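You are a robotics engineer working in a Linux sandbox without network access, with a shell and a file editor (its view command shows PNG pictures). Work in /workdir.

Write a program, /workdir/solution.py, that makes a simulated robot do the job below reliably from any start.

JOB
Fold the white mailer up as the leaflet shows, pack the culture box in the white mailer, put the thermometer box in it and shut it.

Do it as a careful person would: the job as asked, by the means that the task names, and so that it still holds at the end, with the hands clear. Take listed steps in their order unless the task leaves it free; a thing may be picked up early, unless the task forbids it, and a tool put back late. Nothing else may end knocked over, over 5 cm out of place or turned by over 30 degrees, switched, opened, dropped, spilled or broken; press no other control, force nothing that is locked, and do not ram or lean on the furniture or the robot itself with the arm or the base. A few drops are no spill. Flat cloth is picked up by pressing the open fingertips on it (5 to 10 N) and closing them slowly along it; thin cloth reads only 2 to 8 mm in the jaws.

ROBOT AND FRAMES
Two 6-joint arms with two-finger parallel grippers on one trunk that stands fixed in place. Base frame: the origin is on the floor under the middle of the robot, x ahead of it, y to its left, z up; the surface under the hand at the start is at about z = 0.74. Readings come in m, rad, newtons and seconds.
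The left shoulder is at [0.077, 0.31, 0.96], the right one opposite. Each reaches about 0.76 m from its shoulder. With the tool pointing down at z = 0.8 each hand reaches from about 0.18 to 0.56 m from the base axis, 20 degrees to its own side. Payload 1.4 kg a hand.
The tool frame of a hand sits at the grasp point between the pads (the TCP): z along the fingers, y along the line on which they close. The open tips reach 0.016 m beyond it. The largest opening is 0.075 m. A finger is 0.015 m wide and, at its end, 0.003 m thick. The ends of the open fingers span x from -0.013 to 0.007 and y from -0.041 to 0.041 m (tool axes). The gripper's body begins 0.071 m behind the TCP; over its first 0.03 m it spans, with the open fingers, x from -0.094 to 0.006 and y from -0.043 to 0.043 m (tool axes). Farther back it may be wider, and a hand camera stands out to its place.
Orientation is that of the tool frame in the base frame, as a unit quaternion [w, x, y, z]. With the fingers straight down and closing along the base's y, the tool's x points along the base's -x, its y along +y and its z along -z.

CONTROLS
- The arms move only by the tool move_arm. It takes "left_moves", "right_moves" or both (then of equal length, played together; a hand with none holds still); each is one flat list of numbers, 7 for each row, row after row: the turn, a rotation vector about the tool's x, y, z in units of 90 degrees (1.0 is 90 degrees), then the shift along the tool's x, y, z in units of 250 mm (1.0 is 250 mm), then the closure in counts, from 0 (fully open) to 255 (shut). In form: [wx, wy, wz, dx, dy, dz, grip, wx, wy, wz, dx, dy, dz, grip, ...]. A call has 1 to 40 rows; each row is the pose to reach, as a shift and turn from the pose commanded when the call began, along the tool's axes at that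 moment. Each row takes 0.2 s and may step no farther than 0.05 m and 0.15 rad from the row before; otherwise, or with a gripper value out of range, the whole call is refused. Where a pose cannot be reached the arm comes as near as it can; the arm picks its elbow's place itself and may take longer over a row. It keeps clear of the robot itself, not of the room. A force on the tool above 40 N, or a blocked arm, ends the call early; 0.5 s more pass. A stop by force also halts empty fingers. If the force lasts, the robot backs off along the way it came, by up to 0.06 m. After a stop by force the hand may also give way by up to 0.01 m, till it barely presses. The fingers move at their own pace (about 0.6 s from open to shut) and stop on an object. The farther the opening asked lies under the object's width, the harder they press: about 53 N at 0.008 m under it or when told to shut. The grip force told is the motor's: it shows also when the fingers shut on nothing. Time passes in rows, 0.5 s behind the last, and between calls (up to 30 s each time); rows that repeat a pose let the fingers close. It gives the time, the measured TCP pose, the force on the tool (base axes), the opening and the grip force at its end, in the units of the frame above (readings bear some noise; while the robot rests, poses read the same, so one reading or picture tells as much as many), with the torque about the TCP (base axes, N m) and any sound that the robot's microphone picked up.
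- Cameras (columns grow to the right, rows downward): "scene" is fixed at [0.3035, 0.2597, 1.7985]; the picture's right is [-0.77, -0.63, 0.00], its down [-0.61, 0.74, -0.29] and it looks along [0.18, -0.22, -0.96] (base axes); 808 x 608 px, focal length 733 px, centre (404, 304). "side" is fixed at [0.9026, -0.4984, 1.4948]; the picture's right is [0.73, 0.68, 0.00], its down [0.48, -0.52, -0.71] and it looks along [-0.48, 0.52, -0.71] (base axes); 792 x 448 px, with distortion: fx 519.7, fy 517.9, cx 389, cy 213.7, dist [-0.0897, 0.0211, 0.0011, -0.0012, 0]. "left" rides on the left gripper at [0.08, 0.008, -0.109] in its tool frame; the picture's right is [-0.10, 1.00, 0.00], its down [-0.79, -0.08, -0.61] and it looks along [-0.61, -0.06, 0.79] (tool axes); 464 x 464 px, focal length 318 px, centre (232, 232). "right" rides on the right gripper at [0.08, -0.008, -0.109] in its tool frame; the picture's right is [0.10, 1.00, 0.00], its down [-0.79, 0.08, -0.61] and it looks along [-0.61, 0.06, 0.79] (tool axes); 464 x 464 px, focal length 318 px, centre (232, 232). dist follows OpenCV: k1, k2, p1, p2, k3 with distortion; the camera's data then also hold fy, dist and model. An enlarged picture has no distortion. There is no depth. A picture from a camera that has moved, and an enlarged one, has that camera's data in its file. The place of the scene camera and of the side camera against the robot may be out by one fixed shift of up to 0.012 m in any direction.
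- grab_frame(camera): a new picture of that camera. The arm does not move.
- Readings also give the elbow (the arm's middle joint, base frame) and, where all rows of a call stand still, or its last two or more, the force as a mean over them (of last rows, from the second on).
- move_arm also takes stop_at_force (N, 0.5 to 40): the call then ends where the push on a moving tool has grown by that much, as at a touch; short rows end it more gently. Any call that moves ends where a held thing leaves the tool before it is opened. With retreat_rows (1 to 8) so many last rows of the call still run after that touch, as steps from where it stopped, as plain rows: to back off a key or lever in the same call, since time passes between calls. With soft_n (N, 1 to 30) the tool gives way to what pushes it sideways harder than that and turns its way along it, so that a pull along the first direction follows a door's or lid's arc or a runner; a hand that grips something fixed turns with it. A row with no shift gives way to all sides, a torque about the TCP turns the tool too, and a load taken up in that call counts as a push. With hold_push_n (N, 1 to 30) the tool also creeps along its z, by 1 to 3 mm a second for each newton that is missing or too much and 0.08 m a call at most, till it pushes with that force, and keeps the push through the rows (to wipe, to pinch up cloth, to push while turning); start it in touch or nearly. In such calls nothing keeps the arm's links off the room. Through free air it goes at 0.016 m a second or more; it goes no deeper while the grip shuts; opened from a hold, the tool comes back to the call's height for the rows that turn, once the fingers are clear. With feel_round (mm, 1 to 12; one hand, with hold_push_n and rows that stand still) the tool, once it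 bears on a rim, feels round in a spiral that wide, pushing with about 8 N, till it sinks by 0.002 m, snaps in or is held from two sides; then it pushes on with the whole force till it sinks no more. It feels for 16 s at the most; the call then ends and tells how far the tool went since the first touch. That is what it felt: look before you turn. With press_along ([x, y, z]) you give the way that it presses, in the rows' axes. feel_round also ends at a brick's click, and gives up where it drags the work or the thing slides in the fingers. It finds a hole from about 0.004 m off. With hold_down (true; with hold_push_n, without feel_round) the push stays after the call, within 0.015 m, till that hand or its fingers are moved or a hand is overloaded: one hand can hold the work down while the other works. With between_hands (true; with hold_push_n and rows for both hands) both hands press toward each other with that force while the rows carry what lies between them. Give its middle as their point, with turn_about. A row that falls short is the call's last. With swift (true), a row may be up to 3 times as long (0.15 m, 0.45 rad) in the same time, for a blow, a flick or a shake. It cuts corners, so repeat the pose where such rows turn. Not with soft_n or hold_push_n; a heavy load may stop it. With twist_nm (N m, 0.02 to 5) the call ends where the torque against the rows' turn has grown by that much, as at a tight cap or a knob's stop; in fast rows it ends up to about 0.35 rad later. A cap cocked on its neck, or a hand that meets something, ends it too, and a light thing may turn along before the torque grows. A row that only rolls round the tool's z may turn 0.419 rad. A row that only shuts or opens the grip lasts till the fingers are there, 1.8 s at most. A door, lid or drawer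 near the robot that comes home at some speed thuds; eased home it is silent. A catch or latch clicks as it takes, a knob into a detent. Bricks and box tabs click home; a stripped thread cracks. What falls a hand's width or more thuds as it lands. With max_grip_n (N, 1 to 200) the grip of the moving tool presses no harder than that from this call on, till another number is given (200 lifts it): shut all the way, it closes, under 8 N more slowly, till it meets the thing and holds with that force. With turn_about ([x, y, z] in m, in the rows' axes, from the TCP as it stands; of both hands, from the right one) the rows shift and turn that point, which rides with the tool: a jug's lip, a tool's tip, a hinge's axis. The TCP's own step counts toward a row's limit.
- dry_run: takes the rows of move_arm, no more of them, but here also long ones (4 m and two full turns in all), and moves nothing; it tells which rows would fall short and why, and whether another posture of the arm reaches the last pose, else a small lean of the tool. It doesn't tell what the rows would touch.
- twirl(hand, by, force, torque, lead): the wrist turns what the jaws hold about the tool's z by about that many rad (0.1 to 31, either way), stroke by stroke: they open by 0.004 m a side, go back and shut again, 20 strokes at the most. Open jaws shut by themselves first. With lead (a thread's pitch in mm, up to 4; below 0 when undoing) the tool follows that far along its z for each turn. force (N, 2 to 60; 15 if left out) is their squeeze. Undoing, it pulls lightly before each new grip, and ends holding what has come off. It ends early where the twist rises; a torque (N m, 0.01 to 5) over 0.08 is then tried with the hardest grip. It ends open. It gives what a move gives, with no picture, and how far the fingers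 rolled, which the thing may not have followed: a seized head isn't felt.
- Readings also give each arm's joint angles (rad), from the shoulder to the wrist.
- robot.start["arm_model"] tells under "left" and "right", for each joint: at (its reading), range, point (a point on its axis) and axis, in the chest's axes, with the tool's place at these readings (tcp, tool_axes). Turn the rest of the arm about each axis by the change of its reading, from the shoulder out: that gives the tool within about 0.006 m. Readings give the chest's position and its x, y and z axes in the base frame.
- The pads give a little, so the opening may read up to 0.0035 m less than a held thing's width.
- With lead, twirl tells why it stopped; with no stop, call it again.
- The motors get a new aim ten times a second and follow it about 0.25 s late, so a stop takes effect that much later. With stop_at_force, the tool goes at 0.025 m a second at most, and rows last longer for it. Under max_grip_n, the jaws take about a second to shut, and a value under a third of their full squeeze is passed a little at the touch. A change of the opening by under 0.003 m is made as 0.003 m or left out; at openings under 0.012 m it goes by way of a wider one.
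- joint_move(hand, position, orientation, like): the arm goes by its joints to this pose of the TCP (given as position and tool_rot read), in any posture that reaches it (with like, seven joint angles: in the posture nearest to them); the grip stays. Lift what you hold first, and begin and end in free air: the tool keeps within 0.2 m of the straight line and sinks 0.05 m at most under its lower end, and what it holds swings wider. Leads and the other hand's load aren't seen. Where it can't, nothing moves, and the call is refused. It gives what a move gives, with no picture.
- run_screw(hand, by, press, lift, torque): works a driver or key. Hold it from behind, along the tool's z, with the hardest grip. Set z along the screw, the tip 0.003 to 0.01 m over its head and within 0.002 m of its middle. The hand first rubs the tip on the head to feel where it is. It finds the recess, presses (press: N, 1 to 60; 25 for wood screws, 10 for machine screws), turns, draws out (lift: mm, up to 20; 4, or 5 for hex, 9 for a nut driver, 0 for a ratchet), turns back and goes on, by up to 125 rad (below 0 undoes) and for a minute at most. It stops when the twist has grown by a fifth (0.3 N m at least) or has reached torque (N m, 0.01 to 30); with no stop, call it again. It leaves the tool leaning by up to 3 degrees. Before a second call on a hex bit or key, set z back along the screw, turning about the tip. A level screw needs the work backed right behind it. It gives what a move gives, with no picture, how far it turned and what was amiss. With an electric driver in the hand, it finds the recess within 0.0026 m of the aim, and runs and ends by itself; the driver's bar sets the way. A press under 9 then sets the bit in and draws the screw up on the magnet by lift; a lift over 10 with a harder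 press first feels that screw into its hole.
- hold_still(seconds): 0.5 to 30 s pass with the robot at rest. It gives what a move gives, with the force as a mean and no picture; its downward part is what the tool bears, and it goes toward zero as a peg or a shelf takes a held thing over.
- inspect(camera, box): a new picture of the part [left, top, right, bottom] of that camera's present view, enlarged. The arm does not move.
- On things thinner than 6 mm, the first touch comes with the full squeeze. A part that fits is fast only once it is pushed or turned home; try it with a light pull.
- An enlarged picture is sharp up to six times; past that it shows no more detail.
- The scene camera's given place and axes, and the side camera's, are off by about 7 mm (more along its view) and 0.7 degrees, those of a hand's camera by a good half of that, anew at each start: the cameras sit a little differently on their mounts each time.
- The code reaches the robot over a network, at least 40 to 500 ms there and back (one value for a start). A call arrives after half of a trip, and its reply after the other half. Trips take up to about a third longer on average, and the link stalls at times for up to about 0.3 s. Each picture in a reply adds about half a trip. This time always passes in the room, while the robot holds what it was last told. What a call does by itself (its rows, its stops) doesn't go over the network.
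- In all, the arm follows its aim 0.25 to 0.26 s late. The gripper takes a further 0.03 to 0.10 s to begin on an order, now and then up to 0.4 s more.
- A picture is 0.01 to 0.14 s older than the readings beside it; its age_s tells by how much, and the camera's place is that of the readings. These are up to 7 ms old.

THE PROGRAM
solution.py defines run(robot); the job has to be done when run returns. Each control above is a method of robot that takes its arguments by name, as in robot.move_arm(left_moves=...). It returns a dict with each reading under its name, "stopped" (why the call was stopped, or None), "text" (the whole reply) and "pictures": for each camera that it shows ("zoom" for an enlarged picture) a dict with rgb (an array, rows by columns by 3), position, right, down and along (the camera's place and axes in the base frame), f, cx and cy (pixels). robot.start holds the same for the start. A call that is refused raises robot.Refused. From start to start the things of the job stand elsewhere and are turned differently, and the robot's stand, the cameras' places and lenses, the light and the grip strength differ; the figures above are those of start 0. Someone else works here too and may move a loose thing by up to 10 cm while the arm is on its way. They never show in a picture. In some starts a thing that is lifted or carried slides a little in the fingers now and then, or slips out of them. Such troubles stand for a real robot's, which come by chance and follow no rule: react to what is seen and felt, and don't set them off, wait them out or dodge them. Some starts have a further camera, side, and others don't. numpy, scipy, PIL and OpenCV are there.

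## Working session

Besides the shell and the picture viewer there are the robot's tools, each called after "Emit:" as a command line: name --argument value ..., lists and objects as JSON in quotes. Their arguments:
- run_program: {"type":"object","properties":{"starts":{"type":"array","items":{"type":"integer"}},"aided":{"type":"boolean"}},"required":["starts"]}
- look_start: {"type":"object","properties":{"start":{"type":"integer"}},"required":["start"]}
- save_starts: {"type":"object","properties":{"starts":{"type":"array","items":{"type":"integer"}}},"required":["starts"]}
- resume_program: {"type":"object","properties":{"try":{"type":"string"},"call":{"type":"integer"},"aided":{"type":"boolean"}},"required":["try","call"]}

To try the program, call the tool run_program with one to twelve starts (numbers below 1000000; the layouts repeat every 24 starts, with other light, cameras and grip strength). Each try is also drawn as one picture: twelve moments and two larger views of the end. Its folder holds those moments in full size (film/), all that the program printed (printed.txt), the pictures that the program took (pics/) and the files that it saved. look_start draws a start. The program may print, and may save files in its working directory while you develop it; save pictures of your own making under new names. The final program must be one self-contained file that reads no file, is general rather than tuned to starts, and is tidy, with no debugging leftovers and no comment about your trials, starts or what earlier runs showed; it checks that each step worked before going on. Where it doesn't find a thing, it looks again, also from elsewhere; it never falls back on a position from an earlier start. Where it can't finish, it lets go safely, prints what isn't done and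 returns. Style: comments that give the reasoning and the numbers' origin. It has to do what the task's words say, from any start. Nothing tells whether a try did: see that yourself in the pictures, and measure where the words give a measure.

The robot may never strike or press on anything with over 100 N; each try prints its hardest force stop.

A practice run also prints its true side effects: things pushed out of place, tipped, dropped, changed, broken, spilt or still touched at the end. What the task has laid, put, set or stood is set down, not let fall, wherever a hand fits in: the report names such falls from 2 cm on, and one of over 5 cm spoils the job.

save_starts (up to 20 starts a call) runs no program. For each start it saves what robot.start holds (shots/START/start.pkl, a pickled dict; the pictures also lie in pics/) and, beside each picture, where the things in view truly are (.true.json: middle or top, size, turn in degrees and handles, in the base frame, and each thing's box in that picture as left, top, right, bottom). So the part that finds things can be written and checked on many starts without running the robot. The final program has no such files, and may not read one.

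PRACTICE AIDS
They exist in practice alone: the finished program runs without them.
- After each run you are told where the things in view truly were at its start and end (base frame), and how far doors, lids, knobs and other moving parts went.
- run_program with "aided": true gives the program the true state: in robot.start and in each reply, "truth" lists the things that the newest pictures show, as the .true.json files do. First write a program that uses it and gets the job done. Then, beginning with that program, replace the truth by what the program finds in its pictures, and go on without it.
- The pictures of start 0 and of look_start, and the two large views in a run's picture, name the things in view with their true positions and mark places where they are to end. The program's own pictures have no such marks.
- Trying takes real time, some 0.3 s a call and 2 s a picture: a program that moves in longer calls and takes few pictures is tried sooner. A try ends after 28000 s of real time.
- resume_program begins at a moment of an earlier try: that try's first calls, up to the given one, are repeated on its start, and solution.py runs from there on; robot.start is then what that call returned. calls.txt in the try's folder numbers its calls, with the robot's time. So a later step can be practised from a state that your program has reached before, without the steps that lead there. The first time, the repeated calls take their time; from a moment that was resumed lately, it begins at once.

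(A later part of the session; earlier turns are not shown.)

```bash
cd /workdir; wc -l src/*.py
```

```text
   139 src/a_base.py
   133 src/b_model.py
   224 src/c_see.py
   154 src/c_shape.py
   140 src/c_things.py
    85 src/clear.py
   322 src/d_rig.py
    45 src/dev.py
    41 src/dev0.py
   161 src/e_survey.py
   213 src/f_moves.py
   212 src/g_fold.py
    99 src/h_lid.py
    96 src/i_plan.py
   233 src/j_pack.py
    86 src/k_push.py
    13 src/kin0.py
   137 src/l_job.py
   115 src/plan.py
    10 src/t_blank.py
    22 src/t_cal.py
    32 src/t_cal2.py
    57 src/t_fing.py
     9 src/t_fr.py
    17 src/t_fr2.py
    18 src/t_grip.py
    12 src/t_kin.py
    15 src/t_shape.py
     5 src/t_util.py
   137 src/x.py
  2982 total
```

```bash
cd /workdir; cat src/a_base.py src/d_rig.py
```

```text
import copy
import re

import cv2
import numpy as np
from scipy.optimize import least_squares
from scipy.spatial.transform import Rotation

HANDS = ("left", "right")
SIDE = {"left": 1.0, "right": -1.0}
OTHER = {"left": "right", "right": "left"}
EX, EY, EZ = np.eye(3)
TABLE = 0.74


def unit(v):
    v = np.asarray(v, float)
    return v / np.linalg.norm(v)


def turn(axis, angle):
    """Rotation matrix about a unit axis."""
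    x, y, z = axis
    k = np.array([[0, -z, y], [z, 0, -x], [-y, x, 0]], float)
    return np.eye(3) + np.sin(angle) * k + (1 - np.cos(angle)) * (k @ k)


def rotmat(v):
    a = np.linalg.norm(v)
    return turn(np.asarray(v) / a, a) if a > 1e-12 else np.eye(3)


def rotvec(r):
    return Rotation.from_matrix(r).as_rotvec()


def pose(r=None, p=None):
    t = np.eye(4)
    if r is not None:
        t[:3, :3] = r
    if p is not None:
        t[:3, 3] = p
    return t


def inv(t):
    return pose(t[:3, :3].T, -t[:3, :3].T @ t[:3, 3])


def apply(t, p):
    return np.asarray(p, float) @ t[:3, :3].T + t[:3, 3]


def twist(v):
    """Pose from six numbers: a rotation vector and a shift."""
    return pose(rotmat(v[:3]), v[3:6])


def about(point, axis, angle):
    r = turn(axis, angle)
    return pose(r, np.asarray(point, float) - r @ point)


def frame(z, x):
    """Tool axes with the fingers along z and the camera's side towards x."""
    z = unit(z)
    x = unit(np.asarray(x, float) - z * np.dot(x, z))
    return np.stack([x, np.cross(z, x), z], 1)


def blend(a, b, s):
    r = a[:3, :3] @ rotmat(s * rotvec(a[:3, :3].T @ b[:3, :3]))
    return pose(r, a[:3, 3] + s * (b[:3, 3] - a[:3, 3]))


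def apart(a, b):
    """Distance and angle between two poses."""
    c = (np.trace(a[:3, :3].T @ b[:3, :3]) - 1) / 2
    return np.linalg.norm(a[:3, 3] - b[:3, 3]), np.arccos(np.clip(c, -1, 1))


def wrap(a):
    return (a + np.pi) % (2 * np.pi) - np.pi


# ---------------------------------------------------------------- the arms
# The links are those of robot.start["arm_model"], turned to the joint angles
# Q_REF: upper arm upright, forearm level, fingers straight down.
Q_REF = np.array([0, 0, np.pi / 2, np.pi / 2, np.pi / 2, 0])
Q_MIN = np.array([-2.583, -1.536, 0.035, -1.536, 0.035, -2.059])
Q_MAX = np.array([3.019, 2.059, 3.054, 1.536, 3.107, 2.059])
R_DOWN = np.diag([-1.0, 1.0, -1.0])
WRIST_IN_TOOL = np.array([-0.044, 0.0, -0.1663])
UPPER, FORE, FORE_BEND = 0.264, np.hypot(0.245, 0.06), np.arctan2(0.06, 0.245)


def joint_lines(hand):
    s = SIDE[hand]
    points = np.array([[0.06, 0.3 * s, 0.96], [0.08, 0.3 * s, 0.96], [0.08, 0.3 * s, 1.224],
                       [0.325, 0.3 * s, 1.284], [0.325, 0.3 * s, 1.21], [0.325, 0.3 * s, 1.21]])
    axes = np.array([-s * EZ, EY, EY, EY, s * EX, s * EZ])
    return points, axes


LINES = {hand: joint_lines(hand) for hand in HANDS}


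def forward(hand, q):
    """Tool pose, and the joints' points and axes, at the joint angles q."""
    points, axes = LINES[hand]
    r, p = np.eye(3), np.zeros(3)
    pts, axs = np.zeros((6, 3)), np.zeros((6, 3))
    for i in range(6):
        pts[i], axs[i] = r @ points[i] + p, r @ axes[i]
        r = r @ turn(axes[i], q[i] - Q_REF[i])
        p = pts[i] - r @ points[i]
    r = r @ R_DOWN
    return pose(r, pts[5] - r @ WRIST_IN_TOOL), pts, axs


def inverse(hand, t):
    """Joint angles (elbow up) for a tool pose, and the least margin to a limit in rad."""
    s = SIDE[hand]
    w = apply(t, WRIST_IN_TOOL) - LINES[hand][0][0]
    yaw = np.arctan2(w[1], w[0])
    m = turn(EZ, -yaw) @ t[:3, :3] @ R_DOWN
    pitch = np.arctan2(m[0, 2], m[2, 2])
    lean = -np.arcsin(np.clip(m[1, 2], -1, 1))
    roll = np.arctan2(m[1, 0], m[1, 1])
    x = np.hypot(w[0], w[1]) - 0.02 + 0.074 * np.sin(pitch)
    z = w[2] + 0.074 * np.cos(pitch)
    d = np.hypot(x, z)
    spare = UPPER + FORE - d
    d = np.clip(d, 0.02, UPPER + FORE - 1e-6)
    q2 = np.arctan2(x, z) - np.arccos((UPPER ** 2 + d * d - FORE ** 2) / (2 * UPPER * d))
    q3 = np.pi - np.arccos((UPPER ** 2 + FORE ** 2 - d * d) / (2 * UPPER * FORE)) + FORE_BEND
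    q = np.array([-s * yaw, q2, q3, pitch - q2 - q3 + np.pi, s * lean + np.pi / 2, s * roll])
    # A stretched elbow counts as a limit too: 0.01 m of spare reach is worth 0.1 rad.
    return q, min((q - Q_MIN).min(), (Q_MAX - q).min(), 10 * spare)
from c_things import *


# ------------------------------------------------- where the hands truly are
def gravity_torques(hand, q):
    """Rough torques of the arm's own weight; they only serve to scale its sag."""
    t, pts, axes = forward(hand, q)
    masses = np.array([0, 1.4, 1.0, 0.45, 0.4, 0.6])
    centres = np.array([pts[0], (pts[1] + pts[2]) / 2, (pts[2] + pts[3]) / 2, (pts[3] + pts[4]) / 2, pts[5],
                        apply(t, [-0.044, 0, -0.09])])
    moments = np.cumsum((masses[:, None] * centres)[::-1], 0)[::-1] - np.cumsum(masses[::-1])[::-1, None] * pts
    return -9.81 * (moments[:, 1] * axes[:, 0] - moments[:, 0] * axes[:, 1])


class Arm:
    """The readings come from the motors. What lies between them and the true tool pose is
    fitted at each start: the joints' zero errors, sag and play, and the place of the arm's foot."""

    # zero errors (rad), sag (rad / N m), play (rad), foot (rad, m): typical values and their spread
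    MEAN = np.r_[np.zeros(6), [0, 7e-4, 5e-4, 9e-3, 0.012, 0], [-0.0023, -0.0012, -5e-4, -9e-4, -0.0025, -0.0013],
                 [0, -0.015, 0, 0, 0, 0]]
    SIGMA = np.r_[[0.02, 0.015, 0.02, 0.05, 0.04, 0.03], [1e-6, 5e-4, 1e-3, 5e-3, 8e-3, 1e-6], np.full(6, 8e-4),
                  [0.006, 0.01, 0.015, 0.025, 0.025, 0.005]]
    # How far a command has to lead each joint before friction lets it move (rad), as read in free air.
    FRICTION = np.array([0.0065, 0.027, 0.019, 0.024, 0.016, 0.012])
    # The joints' stiffness (N m / rad), from the forces read while pressing on the table.
    STIFFNESS = np.array([70, 75, 70, 12, 10, 8])

    def __init__(self, hand):
        self.hand = hand
        self.errors = self.MEAN.copy()
        self.mount = None
        self.friction = self.FRICTION.copy()
        self.droop = np.zeros(6)
        self.q = None
        self.heading = np.zeros(6)
        self.command = None
        self.goal = None
        self.lags = []
        self.opening = OPEN
        self.grip_limit = 200
        self.sent = None
        self.carrying = self.jolted = False

    def foot(self, errors):
        shoulder = pose(None, LINES[self.hand][0][0])
        return shoulder @ twist(errors[18:]) @ inv(shoulder)

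    def true_pose(self, q=None, heading=None, errors=None):
        q, heading = (self.q, self.heading) if q is None else (q, heading)
        e = self.errors if errors is None else errors
        bent = q + e[:6] + e[6:12] * gravity_torques(self.hand, q) + e[12:18] * heading
        return self.foot(e) @ forward(self.hand, bent)[0]

    def motor_angles(self, t):
        """Motor angles that put the tool truly at t (play aside), and their margin to the limits."""
        e = self.errors
        q, margin = inverse(self.hand, inv(self.foot(e)) @ t)
        q = q - e[:6] - e[6:12] * gravity_torques(self.hand, q)
        return q, min(margin, (q - Q_MIN).min(), (Q_MAX - q).min())

    def nearest_angles(self, aim):
        """The same for an aim. One that lies at the edge of the reach is tilted about its fingertip, by up
        to 15 degrees: about the line between the fingertips, or any way if they are shut."""
        best = self.motor_angles(aim.t)
        for angle in np.radians(np.arange(1, 16)):
            if best[1] > 0.03:
                break
            axes = [way * aim.t[:3, k] for k in ((1, 0) if aim.gap < 0.001 and not self.carrying else (1,)) for way in (1, -1)]
            best = max([best] + [self.motor_angles(about(aim.tip(), axis, angle) @ aim.t) for axis in axes], key=lambda b: b[1])
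        return best

    def trunk_gap(self, t):
        """How far the hand's body and camera stay ahead of the trunk, which ends at x = 0.135."""
        return apply(inv(self.foot(self.errors)) @ t, HAND_BODY)[:, 0].min() - 0.135

    def ease(self, t):
        """The margin to the joints' limits or, if that is less, to the trunk; 0.01 m counts as 0.1 rad."""
        return min(self.motor_angles(t)[1], 10 * self.trunk_gap(t) - 0.1)

    def tip(self):
        """Where the fingertip that the hand works with truly is."""
        return apply(self.true_pose(), [0, self.goal.y, TIP_Z])

    def miss(self):
        return self.goal.tip() - self.tip()

    def shortfall(self):
        """The further force that would bring the fingertip from where it is to where it should be."""
        t, pts, axes = forward(self.hand, self.q)
        levers = np.cross(axes, apply(t, [0, self.goal.y, TIP_Z]) - pts)
        return np.linalg.solve(levers.T @ (levers / self.STIFFNESS[:, None]), self.miss())

    def calibrate(self, told_mount, fingers, views):
        """Fit the errors to camera poses that were measured on the blank."""
        def weight(information, floor):
            spread = np.linalg.inv(information + np.eye(6)) + np.diag(floor ** 2)
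            return np.linalg.cholesky(np.linalg.inv(spread)).T

        # What the model leaves unexplained is about 2 mrad and 0.5 mm.
        weights = [weight(v[3], np.array([0.002] * 3 + [0.0005] * 3)) for v in views]
        finger_weight = weight(fingers[1], np.array([0.002] * 3 + [0.0005] * 3))

        def misses(x):
            errors, mount = self.MEAN + x[:24] * self.SIGMA, told_mount @ twist(x[24:] * MOUNT_SIGMA)
            out = [x, finger_weight @ (x[24:] * MOUNT_SIGMA - fingers[0])]
            for (q, heading, seen, _), w in zip(views, weights):
                d = inv(seen) @ self.true_pose(q, heading, errors) @ mount
                out.append(w @ np.r_[rotvec(d[:3, :3]), d[:3, 3]])
            return np.concatenate(out)

        fit = least_squares(misses, np.zeros(30), loss="soft_l1", f_scale=2.5, max_nfev=25)
        self.errors = self.MEAN + fit.x[:24] * self.SIGMA
        self.mount = told_mount @ twist(fit.x[24:] * MOUNT_SIGMA)
        return np.sqrt(np.mean(fit.fun[36:] ** 2))


class Trouble(Exception):
    """A step went wrong; the text says how."""


def need(condition, otherwise):
    if not condition:
        raise Trouble(otherwise)


class Aim:
    """What a hand is to do at one moment: its true pose, its opening, and the force (base
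    axes) with which it pushes at a fingertip, which lies at this y of the tool."""

    def __init__(self, t, gap, push=0, y=0.0):
        self.t, self.gap, self.push, self.y = t, gap, np.zeros(3) + push, y

    def tip(self):
        return apply(self.t, [0, self.y, TIP_Z])

    def towards(self, other, s):
        """Part of the way to another aim; the fingertip goes straight."""
        y = self.y + s * (other.y - self.y)
        r = blend(self.t, other.t, s)[:3, :3]
        tip = self.tip() + s * (other.tip() - self.tip())
        return Aim(pose(r, tip - r @ [0, y, TIP_Z]), self.gap + s * (other.gap - self.gap),
                   self.push + s * (other.push - self.push), y)

    def shifted(self, by):
        return Aim(pose(None, by) @ self.t, self.gap, y=self.y)

    def pushing(self, force):
        aim = copy.copy(self)
        aim.push = np.zeros(3) + force
        return aim


def through(start, aims, step=0.012):
    """One aim for each row of 0.2 s: at most step (m), and 6 rad or 600 N for each metre of it."""
    path = []
    for b in aims:
        a = path[-1] if path else start
        d, turned = apart(a.t, b.t)
        n = int(max(d, turned / 6, np.linalg.norm(b.push - a.push) / 600, abs(b.gap - a.gap) / 2) / step) + 1
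        path += [a.towards(b, (i + 1) / n) for i in range(n)]
    return path


class Rig:
    """Both arms, driven along true poses with their errors and friction allowed for."""

    def __init__(self, robot):
        self.robot = robot
        self.arms = {hand: Arm(hand) for hand in HANDS}
        self.reply = None
        self.clicks = 0
        self.note(robot.start)
        for hand, arm in self.arms.items():
            arm.mount = inv(self.read_pose(hand)) @ Picture(robot.start["pictures"][hand]).told

    def read_pose(self, hand):
        w, x, y, z = self.reply[hand + "_tool_rot"]
        return pose(Rotation.from_quat([x, y, z, w]).as_matrix(), self.reply[hand + "_position"])

    def note(self, reply):
        self.reply = reply
        self.clicks += sum(line.count("click") for line in reply["text"].splitlines() if line.startswith("heard"))
        for hand, arm in self.arms.items():
            arm.q = np.array(reply[hand + "_joint angles"])[[0, 1, 3, 4, 5, 6]]
            arm.opening = reply[hand + "_gripper_width"]
        return reply

    def take_over(self, hand):
        """Rows count from the last command, which no reading tells: give one that is known."""
        arm = self.arms[hand]
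        t = forward(hand, arm.q)[0]
        x, y, z, w = Rotation.from_matrix(t[:3, :3]).as_quat()
        try:
            self.note(self.robot.joint_move(hand=hand, position=t[:3, 3].tolist(), orientation=[w, x, y, z],
                                            like=np.insert(arm.q, 2, 0).tolist()))
            arm.jolted = False
        except self.robot.Refused:
            # Close to the trunk this is refused; the reading has to do till the hand is in the open.
            arm.jolted = True
        arm.command = t
        self.resume(hand)

    def resume(self, hand):
        """Go on from where a hand truly is."""
        arm = self.arms[hand]
        arm.goal = Aim(arm.true_pose(), arm.goal.gap if arm.goal else OPEN)

    def commands(self, arm, path):
        """Joint commands for a path. The joints are springs with friction: each is led by its
        friction the way it moves, and by the twist that gives the wanted force."""
        mark, out = arm.nearest_angles(arm.goal)[0], []
        for aim in path:
            q, margin = arm.nearest_angles(aim)
            need(margin > -0.03, "the %s hand cannot reach %s" % (arm.hand, np.round(aim.tip(), 3)))
            # A joint turns round only once the path has gone back by more than the readings' grain.
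            moved = np.abs(q - mark) > np.where((q - mark) * arm.heading > 0, 0, 0.002)
            arm.heading = np.where(moved, np.sign(q - mark), arm.heading)
            mark = np.where(moved, q, mark)
            lead = arm.heading * (arm.friction - arm.errors[12:18]) - arm.droop
            t, pts, axes = forward(arm.hand, q)
            lead += np.cross(axes, apply(t, [0, aim.y, TIP_Z]) - pts) @ aim.push / arm.STIFFNESS
            out.append(np.r_[np.clip(q + lead, Q_MIN + 0.002, Q_MAX - 0.002), aim.gap])
        arm.goal = path[-1]
        return out

    def follow(self, rest=1, **paths):
        """Move the named hands along their paths, together; rest more rows let them settle."""
        wanted = [self.commands(self.arms[hand], path) for hand, path in paths.items()]
        steps = [np.array([qs[min(k, len(qs) - 1)] for qs in wanted]) for k in range(max(map(len, wanted)) + rest)]
        while steps:
            steps = self.play(list(paths), steps)

    def play(self, hands, steps):
        """One call of move_arm for the first of these joint commands; returns those still to do."""
        arms = [self.arms[hand] for hand in hands]
        last = np.array([np.r_[inverse(arm.hand, arm.command)[0], q[6]] for arm, q in zip(arms, steps[0])])
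        rows = []
        for step in steps:
            # Rows are put in where a step would pass the robot's limits of 0.05 m and 0.15 rad.
            gaps = [apart(forward(hand, a)[0], forward(hand, b)[0]) for hand, a, b in zip(hands, last, step)]
            n = max(max(int(d / 0.046), int(a / 0.14)) for d, a in gaps) + 1
            rows += [last + (step - last) * (i + 1) / n for i in range(n)]
            last = step
        moves = {}
        for k, arm in enumerate(arms):
            numbers = []
            for row in rows[:40]:
                d = inv(arm.command) @ forward(arm.hand, row[k])[0]
                closure = round(255 * np.clip(1 - row[k, 6] / OPEN, 0, 1))
                numbers += [*(rotvec(d[:3, :3]) / (np.pi / 2)), *(d[:3, 3] / 0.25), closure]
            moves[arm.hand + "_moves"] = [float(v) for v in numbers]
        reply = self.note(self.robot.move_arm(**moves, max_grip_n=min(arm.grip_limit for arm in arms)))
        for arm, sent in zip(arms, rows[:40][-1]):
            arm.command, arm.sent = forward(arm.hand, sent)[0], sent
        trouble = reply["stopped"] or next((key for key in reply if "out of reach" in key), None)
        if not trouble:
            return rows[40:]
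        if "now the measured one" not in trouble:
            for hand in hands:
                self.take_over(hand)
            raise Trouble(trouble)
        # A stop leaves both hands with commands that are known only roughly.
        for hand, arm in self.arms.items():
            arm.command, arm.jolted = self.read_pose(hand), True
        row = re.search(r"row (\d+)", trouble)
        if "held thing" in trouble and row and not any(arm.carrying for arm in arms):
            # A flap that slides off a pad counts as a lost load, which it is not.
            for hand, arm in self.arms.items():
                if hand not in hands and arm.goal.push.any():
                    self.play([hand], [arm.sent[None]] * 2)
            return rows[int(row.group(1)):]
        for hand in HANDS:
            self.resume(hand)
        raise Trouble(trouble)

    def go(self, hand, *aims, step=0.012, rest=1):
        self.follow(rest, **{hand: through(self.arms[hand].goal, aims, step)})

    def arrive(self, hand, *aims, step=0.012, within=0.0025):
        """Go through free air, and once or twice more if the fingertip ends too far off."""
        self.go(hand, *aims, step=step, rest=2)
        for _ in range(2):
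            if np.linalg.norm(self.arms[hand].miss()) > within:
                self.resume(hand)
                self.go(hand, aims[-1], rest=2)

    def swing(self, hand, target, start=None, step=0.035):
        """A path to an aim that is straight in the joints, for long ways through free air."""
        arm = self.arms[hand]
        start = start or arm.goal
        a, b = arm.nearest_angles(start)[0], arm.nearest_angles(target)[0]
        n = max(int(np.abs(b - a).max() / (3 * step)), int(apart(start.t, target.t)[0] / step)) + 1
        return [Aim(arm.true_pose(a + (b - a) * (i + 1) / n, 0), target.gap) for i in range(n - 1)] + [target]

    def learn_friction(self, hand):
        """After a move through free air, each joint trails its command by its friction and droop."""
        arm = self.arms[hand]
        arm.lags.append((arm.heading, inverse(hand, arm.command)[0] - arm.q))
        headings, lags = (np.array(v) for v in zip(*arm.lags))
        for i in range(6):
            rows = np.r_[np.c_[headings[:, i], -np.ones(len(lags))], np.eye(2)]
            arm.friction[i], arm.droop[i] = np.linalg.lstsq(rows, np.r_[lags[:, i], arm.FRICTION[i], 0], rcond=None)[0]

    def hand_picture(self, hand):
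        arm = self.arms[hand]
        pic = Picture(self.robot.grab_frame(camera=hand)["pictures"][hand])
        pic.pose = arm.true_pose() @ arm.mount
        pic.hide([apply(arm.true_pose(), p) for p in hand_parts(arm.opening)[:9]] + self.body(OTHER[hand]), 6)
        return pic

    def body(self, hand):
        """Convex pieces that cover a hand and its arm."""
        arm = self.arms[hand]
        t = arm.true_pose()
        _, pts, axes = forward(hand, arm.q)
        # The fifth joint's motor stands out ahead of the wrist.
        pts[5] += 0.07 * SIDE[hand] * axes[4]
        pts = apply(arm.foot(arm.errors), pts)
        ball = 0.05 * np.concatenate([np.eye(3), -np.eye(3), box_corners(*[(-0.577, 0.577)] * 3)])
        links = [np.concatenate([pts[i] + ball, pts[j] + ball]) for i, j in ((1, 2), (2, 3), (3, 5), (4, 5))]
        return [apply(t, p) for p in hand_parts(arm.opening)] + links
```

```bash
cd /workdir; cat src/b_model.py src/e_survey.py
```

```text
from a_base import *


# -------------------------------------------------------------- the mailer
# Mailer frame: origin in the middle of the floor panel's underside, x along the
# floor, y towards the lid. The outline (mm) was traced from a rectified picture
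# of the blank. Each panel is a stiff plate; its crease lies at half thickness.
BOARD = 0.003
FRONT_Y, SIDE_X, WALL = 0.0615, 0.1033, 0.063


def both_halves(half):
    """A polygon that is symmetric about x = 0, from its half at x > 0."""
    return half + [(-x, y) for x, y in reversed(half)]


def make_panels():
    """name: (parent, point on the crease, crease axis, outline), all in the flat blank."""
    notch = [(11.1, -124.7), (9.8, -119.4), (5.9, -115.4), (1.5, -114.0)]
    table = {
        "floor": (None, (0, 0), EX, both_halves([(103.3, -61.5), (103.3, 61.5)])),
        "front": ("floor", (0, -61.5), -EX, both_halves(notch[::-1] + [(101, -124.7), (101, -61.5)])),
        "back": ("floor", (0, 61.5), EX, both_halves([(101, 61.5), (101, 125.5)])),
        "lid": ("back", (0, 124.5), EX, both_halves([(93, 124.5), (93, 245.5)])),
        "tuck": ("lid", (0, 244.1), EX, both_halves(
            [(87.6, 244.1), (87.7, 280), (86, 288.4), (81.3, 295.3), (74.2, 300.1), (66, 302)])),
    }
    ear = [(100, 65.1), (154, 65.1), (157.9, 69), (157.9, 106.8), (133, 120.6), (100, 122.6)]
    tab = [(234.9, 20.3), (238, 22.5), (238, 42.3), (234.9, 44.6), (234.9, 55.9), (173, 58.7)]
    wing = [(92.2, 128.2), (101.5, 129.3), (110.3, 133.4), (119.3, 140.3), (128.9, 150.7),
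            (146.6, 178.5), (146.5, 219), (92.2, 238.6)]
    outer = [(103.3, 61.5), (109.7, 63.2), (167.5, 63.2)]
    for s in (1, -1):
        for name, parent, x, outline in [
                ("outer", "floor", 103.3, outer + [(x, -y) for x, y in outer[::-1]]),
                ("top", ("outer", s), 166.3, [(166.3, 58.7), (173, 58.7), (173, -58.7), (166.3, -58.7)]),
                ("inner", ("top", s), 173.0, tab + [(x, -y) for x, y in tab[::-1]]),
                ("front ear", "front", 100.0, [(x, -y) for x, y in ear]),
                ("back ear", "back", 100.0, ear),
                ("wing", "lid", 92.2, wing)]:
            table[name, s] = (parent, (s * x, 0), -s * EY, [(s * x, y) for x, y in outline])
    panels = {}
    for name, (parent, point, axis, outline) in table.items():
        outline = np.array(outline, float) / 1000
        after = np.roll(outline, -1, 0)
        if np.sum(outline[:, 0] * after[:, 1] - outline[:, 1] * after[:, 0]) < 0:
            outline = outline[::-1]
        panels[name] = (parent, np.array([point[0] / 1000, point[1] / 1000, BOARD / 2]), axis, outline)
    return panels


PANELS = make_panels()
CREASES = [name for name in PANELS if name != "floor"]
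SLOTS = [np.array([(x - 2.3, y + 13), (x + 2.3, y + 13), (x + 2.3, y - 13), (x - 2.3, y - 13)]) / 1000
         for x in (-97.2, 97.2) for y in (-32.5, 32.5)]


def panel_poses(base, angles):
    """For each panel, the pose that takes points of the flat blank to their places."""
    poses = {"floor": base}
    for name in CREASES:
        parent, point, axis, _ = PANELS[name]
        a = angles.get(name, 0.0)
        poses[name] = poses[parent] @ about(point, axis, a) if a else poses[parent]
    return poses


def panel_corners(base, angles):
    return [apply(t, np.pad(PANELS[name][3], ((0, 0), (0, 1)))) for name, t in panel_poses(base, angles).items()]


def inside(outline, pts):
    """Which of the points (..., 2) lie inside a polygon."""
    x, y = pts[..., 0], pts[..., 1]
    result = np.zeros(x.shape, bool)
    for (x0, y0), (x1, y1) in zip(outline, np.roll(outline, -1, 0)):
        if y0 != y1:
            result ^= ((y0 > y) != (y1 > y)) & (x < x0 + (y - y0) * (x1 - x0) / (y1 - y0))
    return result


def along_outline(outline, step):
    """Evenly spread points on a polygon, with the outward normals."""
    pts, normals = [], []
    for a, b in zip(outline, np.roll(outline, -1, 0)):
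        length = np.linalg.norm(b - a)
        if length < 0.004:
            continue
        n = max(1, int(round(length / step)))
        pts += [a + (b - a) * (i + 0.5) / n for i in range(n)]
        normals += [np.array([b[1] - a[1], a[0] - b[0]]) / length] * n
    return np.array(pts), np.array(normals)


def blank_outline(step):
    """Points and outward normals on the rim of the flat blank's upper face, slots included."""
    found = [along_outline(p[3], step) for p in PANELS.values()] + [along_outline(s, step) for s in SLOTS]
    pts, normals = (np.concatenate(c) for c in zip(*found))
    free = np.ones(len(pts), bool)
    for p in PANELS.values():
        free &= ~inside(p[3], pts + 0.0035 * normals)
    for s in SLOTS:
        free |= inside(s, pts + 0.0035 * normals)
    pts, normals = pts[free], normals[free]
    return np.c_[pts, np.full(len(pts), BOARD)], np.c_[normals, np.zeros(len(pts))]


# --------------------------------------------------------------- the hands
TIP_Z, OPEN = 0.016, 0.075


def box_corners(xs, ys, zs):
    return np.array([(x, y, z) for x in xs for y in ys for z in zs], float)


def hand_parts(opening):
    """Convex pieces of a hand (tool frame), measured in pictures of it from three sides."""
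    h = 500 * opening
    parts = []
    for s in (1, -1):
        # A finger is a wedge: (x from, x to, z, thickness) in mm.
        cuts = [(-6, 6.5, 16, 3), (-26, 6.5, -7, 7.5), (-66, 7, -42, 18), (-97, 7, -64, 24), (-97, 7, -73, 24)]
        for pair in zip(cuts, cuts[1:]):
            parts.append(np.concatenate([box_corners((a, b), (s * h, s * (h + t)), (z,)) for a, b, z, t in pair]))
    parts.append(box_corners((-98, 8), (-max(49, h + 24), max(49, h + 24)), (-96, -71)))
    parts.append(box_corners((-92, -12), (-32, 32), (-150, -96)))
    parts.append(box_corners((-78, -10), (-38, 38), (-215, -150)))
    parts.append(box_corners((-14, 80), (-14, 14), (-128, -114)))
    parts.append(box_corners((72, 108), (-22, 22), (-140, -104)))
    return [p / 1000 for p in parts]


HAND_BODY = np.concatenate(hand_parts(0)[8:])
from d_rig import *


def aimed(hand, point, pitch=0.0, lean=0.0, roll=0.0):
    """Tool pose with the fingertips at point: straight down and facing away from the
    shoulder, then pitched outwards, leant sideways and rolled (degrees, mirrored for the right)."""
    s = SIDE[hand]
    yaw = np.arctan2(point[1] - 0.3 * s, point[0] - 0.06)
    a, b, c = np.radians([pitch, lean, roll])
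    r = turn(EZ, yaw) @ turn(EY, -a) @ turn(EX, s * b) @ turn(EZ, s * c) @ R_DOWN
    return pose(r, np.asarray(point, float) - TIP_Z * r[:, 2])


def lowest(t, opening=0.075):
    return min(apply(t, p)[:, 2].min() for p in hand_parts(opening))


def parked(hand):
    return Aim(aimed(hand, [0.2, 0.55 * SIDE[hand], 0.95]), OPEN)


class Survey(Rig):
    """Finds the blank and uses it as the target on which arms and cameras are calibrated."""

    # (pitch, lean, roll) in degrees and height of the tips: spread over the postures of the job
    VIEWS = [(0, 0, 0, 0.22), (-10, 20, 60, 0.12), (25, 35, 100, 0.08), (45, 0, 50, 0.07), (10, -35, 20, 0.07),
             (35, -30, -40, 0.08), (0, -10, -100, 0.07), (30, 25, -80, 0.08), (-10, 30, -20, 0.06), (15, 0, 10, 0.05)]

    def __init__(self, robot):
        super().__init__(robot)
        self.scene = Picture(robot.start["pictures"]["scene"])
        self.base = pose(None, [0.45, 0, TABLE])
        self.white = {}

    def scene_picture(self, pts=None, margin=15):
        """A picture of the scene camera, enlarged round these points."""
        if pts is None:
            pic = Picture(self.robot.grab_frame(camera="scene")["pictures"]["scene"])
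        else:
            uv = self.scene.project(pts)
            h, w = self.scene.hidden.shape
            low = np.clip(uv.min(0) - margin, 0, [w - 40, h - 40])
            high = np.clip(uv.max(0) + margin, low + 40, [w, h])
            pic = Picture(self.robot.inspect(camera="scene", box=[int(v) for v in (*low, *high)])["pictures"]["zoom"])
        pic.pose = self.scene.pose
        for hand in HANDS:
            pic.hide(self.body(hand), int(0.006 * pic.f))
        return pic

    def flight(self, hand, target):
        """A long way through free air. It stays 0.05 m over the table and 0.02 m ahead of the
        trunk, or as far off as its ends."""
        arm = self.arms[hand]
        floor = min(TABLE + 0.05, lowest(arm.goal.t), lowest(target.t))
        gap = min(0.02, arm.trunk_gap(arm.goal.t), arm.trunk_gap(target.t))
        return [aim.shifted([max(0.0, gap - arm.trunk_gap(aim.t)), 0, max(0.0, floor - lowest(aim.t))])
                for aim in self.swing(hand, target)]

    def park(self, *hands):
        self.follow(**{hand: self.flight(hand, parked(hand)) for hand in hands})

    def view_of_blank(self, hand, pitch, lean, roll, height):
        """The reachable pose of this posture whose picture would fix the camera best."""
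        arm, best = self.arms[hand], (-np.inf, None)
        for x in np.arange(0.24, 0.5, 0.04):
            for y in np.arange(-0.15, 0.26, 0.05):
                t = aimed(hand, [x, y * SIDE[hand], TABLE + height], pitch, lean, roll)
                if arm.ease(t) < 0.12:
                    continue
                t[2, 3] += max(0.0, TABLE + 0.05 - lowest(t))
                p = apply(inv(t @ arm.mount) @ self.base, RIM)
                uv = p[:, :2] / p[:, 2:]
                seen = (p[:, 2] > 0) & (np.abs(uv).max(1) < 0.68) & (uv[:, 1] < 0.6 * np.abs(uv[:, 0]) - 0.1)
                if seen.sum() > 30:
                    score = np.log(np.sum(1 / p[seen, 2] ** 2)) + np.linalg.slogdet(np.cov(uv[seen].T))[1]
                    best = max(best, (score, t), key=lambda c: c[0])
        return best[1]

    def measure_camera(self, pic):
        """Place a hand camera on the blank; a poor fit is begun again from other headings."""
        told = pic.pose
        seeds = sorted(((a, b) for a in range(-2, 3) for b in range(-2, 3)), key=lambda s: np.hypot(*s))
        for a, b in seeds:
            pic.pose = told @ twist([0.09 * a, 0.09 * b, 0, 0, 0, 0])
            information, share = place_camera(pic, self.base)
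            if share > 0.85:
                return information
        return None

    def calibrate(self, hand, told):
        """Look at the blank from several postures; returns whether they agree on the arm's errors."""
        arm = self.arms[hand]
        arm.errors, arm.mount, views, shots = arm.MEAN.copy(), told, [], []
        self.resume(hand)
        for k, posture in enumerate(self.VIEWS):
            t = self.view_of_blank(hand, *posture)
            if t is None:
                continue
            self.follow(4, **{hand: self.flight(hand, Aim(t, OPEN * (1 - k % 2)))})
            self.learn_friction(hand)
            pic = self.hand_picture(hand)
            shots.append((pic, arm.opening))
            information = self.measure_camera(pic)
            if information is not None:
                views.append((arm.q, arm.heading, pic.pose, information))
                self.white.setdefault(hand, board_colour(pic, self.base))
                if len(views) in (1, 3):
                    arm.calibrate(told, fit_mount(shots, told), views)
                    self.resume(hand)
        misfit = arm.calibrate(told, fit_mount(shots, told), views)
        self.resume(hand)
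        self.park(hand)
        self.trace_calibration(hand, views, misfit)
        return len(views) >= 5 and misfit < 3

    def overview(self, hand, x=0.28, y=0.33):
        """A picture of the table from above and some 0.3 m ahead; y counts towards the hand's own side."""
        self.follow(4, **{hand: self.flight(hand, Aim(aimed(hand, [x, y * SIDE[hand], TABLE + 0.24], 9), OPEN))})
        return self.hand_picture(hand)

    def find_blank(self):
        """Find the flat blank anywhere on the table. Returns an enlarged picture of it, whose
        camera has been moved to where it fits best."""
        for hand in (None, *HANDS):
            pic = self.overview(hand, y=0.1) if hand else self.scene_picture()
            base = place_blank(pic, find_mailer(pic, self.base, {}, 180))
            if hand:
                self.park(hand)
            pic = self.scene_picture(apply(base, RIM))
            base = place_blank(pic, base, (40, 20, 12, 6, 6))
            if place_camera(pic, base, (10, 6, 3, 3))[1] > 0.6:
                self.base = base
                return pic
        raise Trouble("the blank is not to be seen")

    def survey(self):
        for hand in HANDS:
            self.take_over(hand)
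        self.park(*HANDS)
        # The blank is known to lie flat on the table, which sets the scene camera's tilt and height right.
        pic = self.find_blank()
        self.scene.pose = pic.pose
        self.white["scene"] = board_colour(pic, self.base)
        for hand in HANDS:
            told = self.arms[hand].mount
            for attempt in (1, 2, 3):
                before, agreed = self.base, self.calibrate(hand, told)
                self.find_blank()
                if agreed and np.abs(apply(self.base, RIM) - apply(before, RIM)).max() < 0.002:
                    break
                need(attempt < 3, "the %s arm cannot be calibrated on the blank" % hand)
        self.recentre()

    def recentre(self):
        """So far all places are as the scene camera has them, some centimetres off. What counts
        for the reach is where the arms stand, so the frame is shifted to them."""
        shift = np.mean([arm.errors[21:] for arm in self.arms.values()], 0) * [1, 1, 0]
        self.scene.pose, self.base = pose(None, -shift) @ self.scene.pose, pose(None, -shift) @ self.base
        for hand, arm in self.arms.items():
            arm.errors[21:] -= shift
            self.resume(hand)
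```

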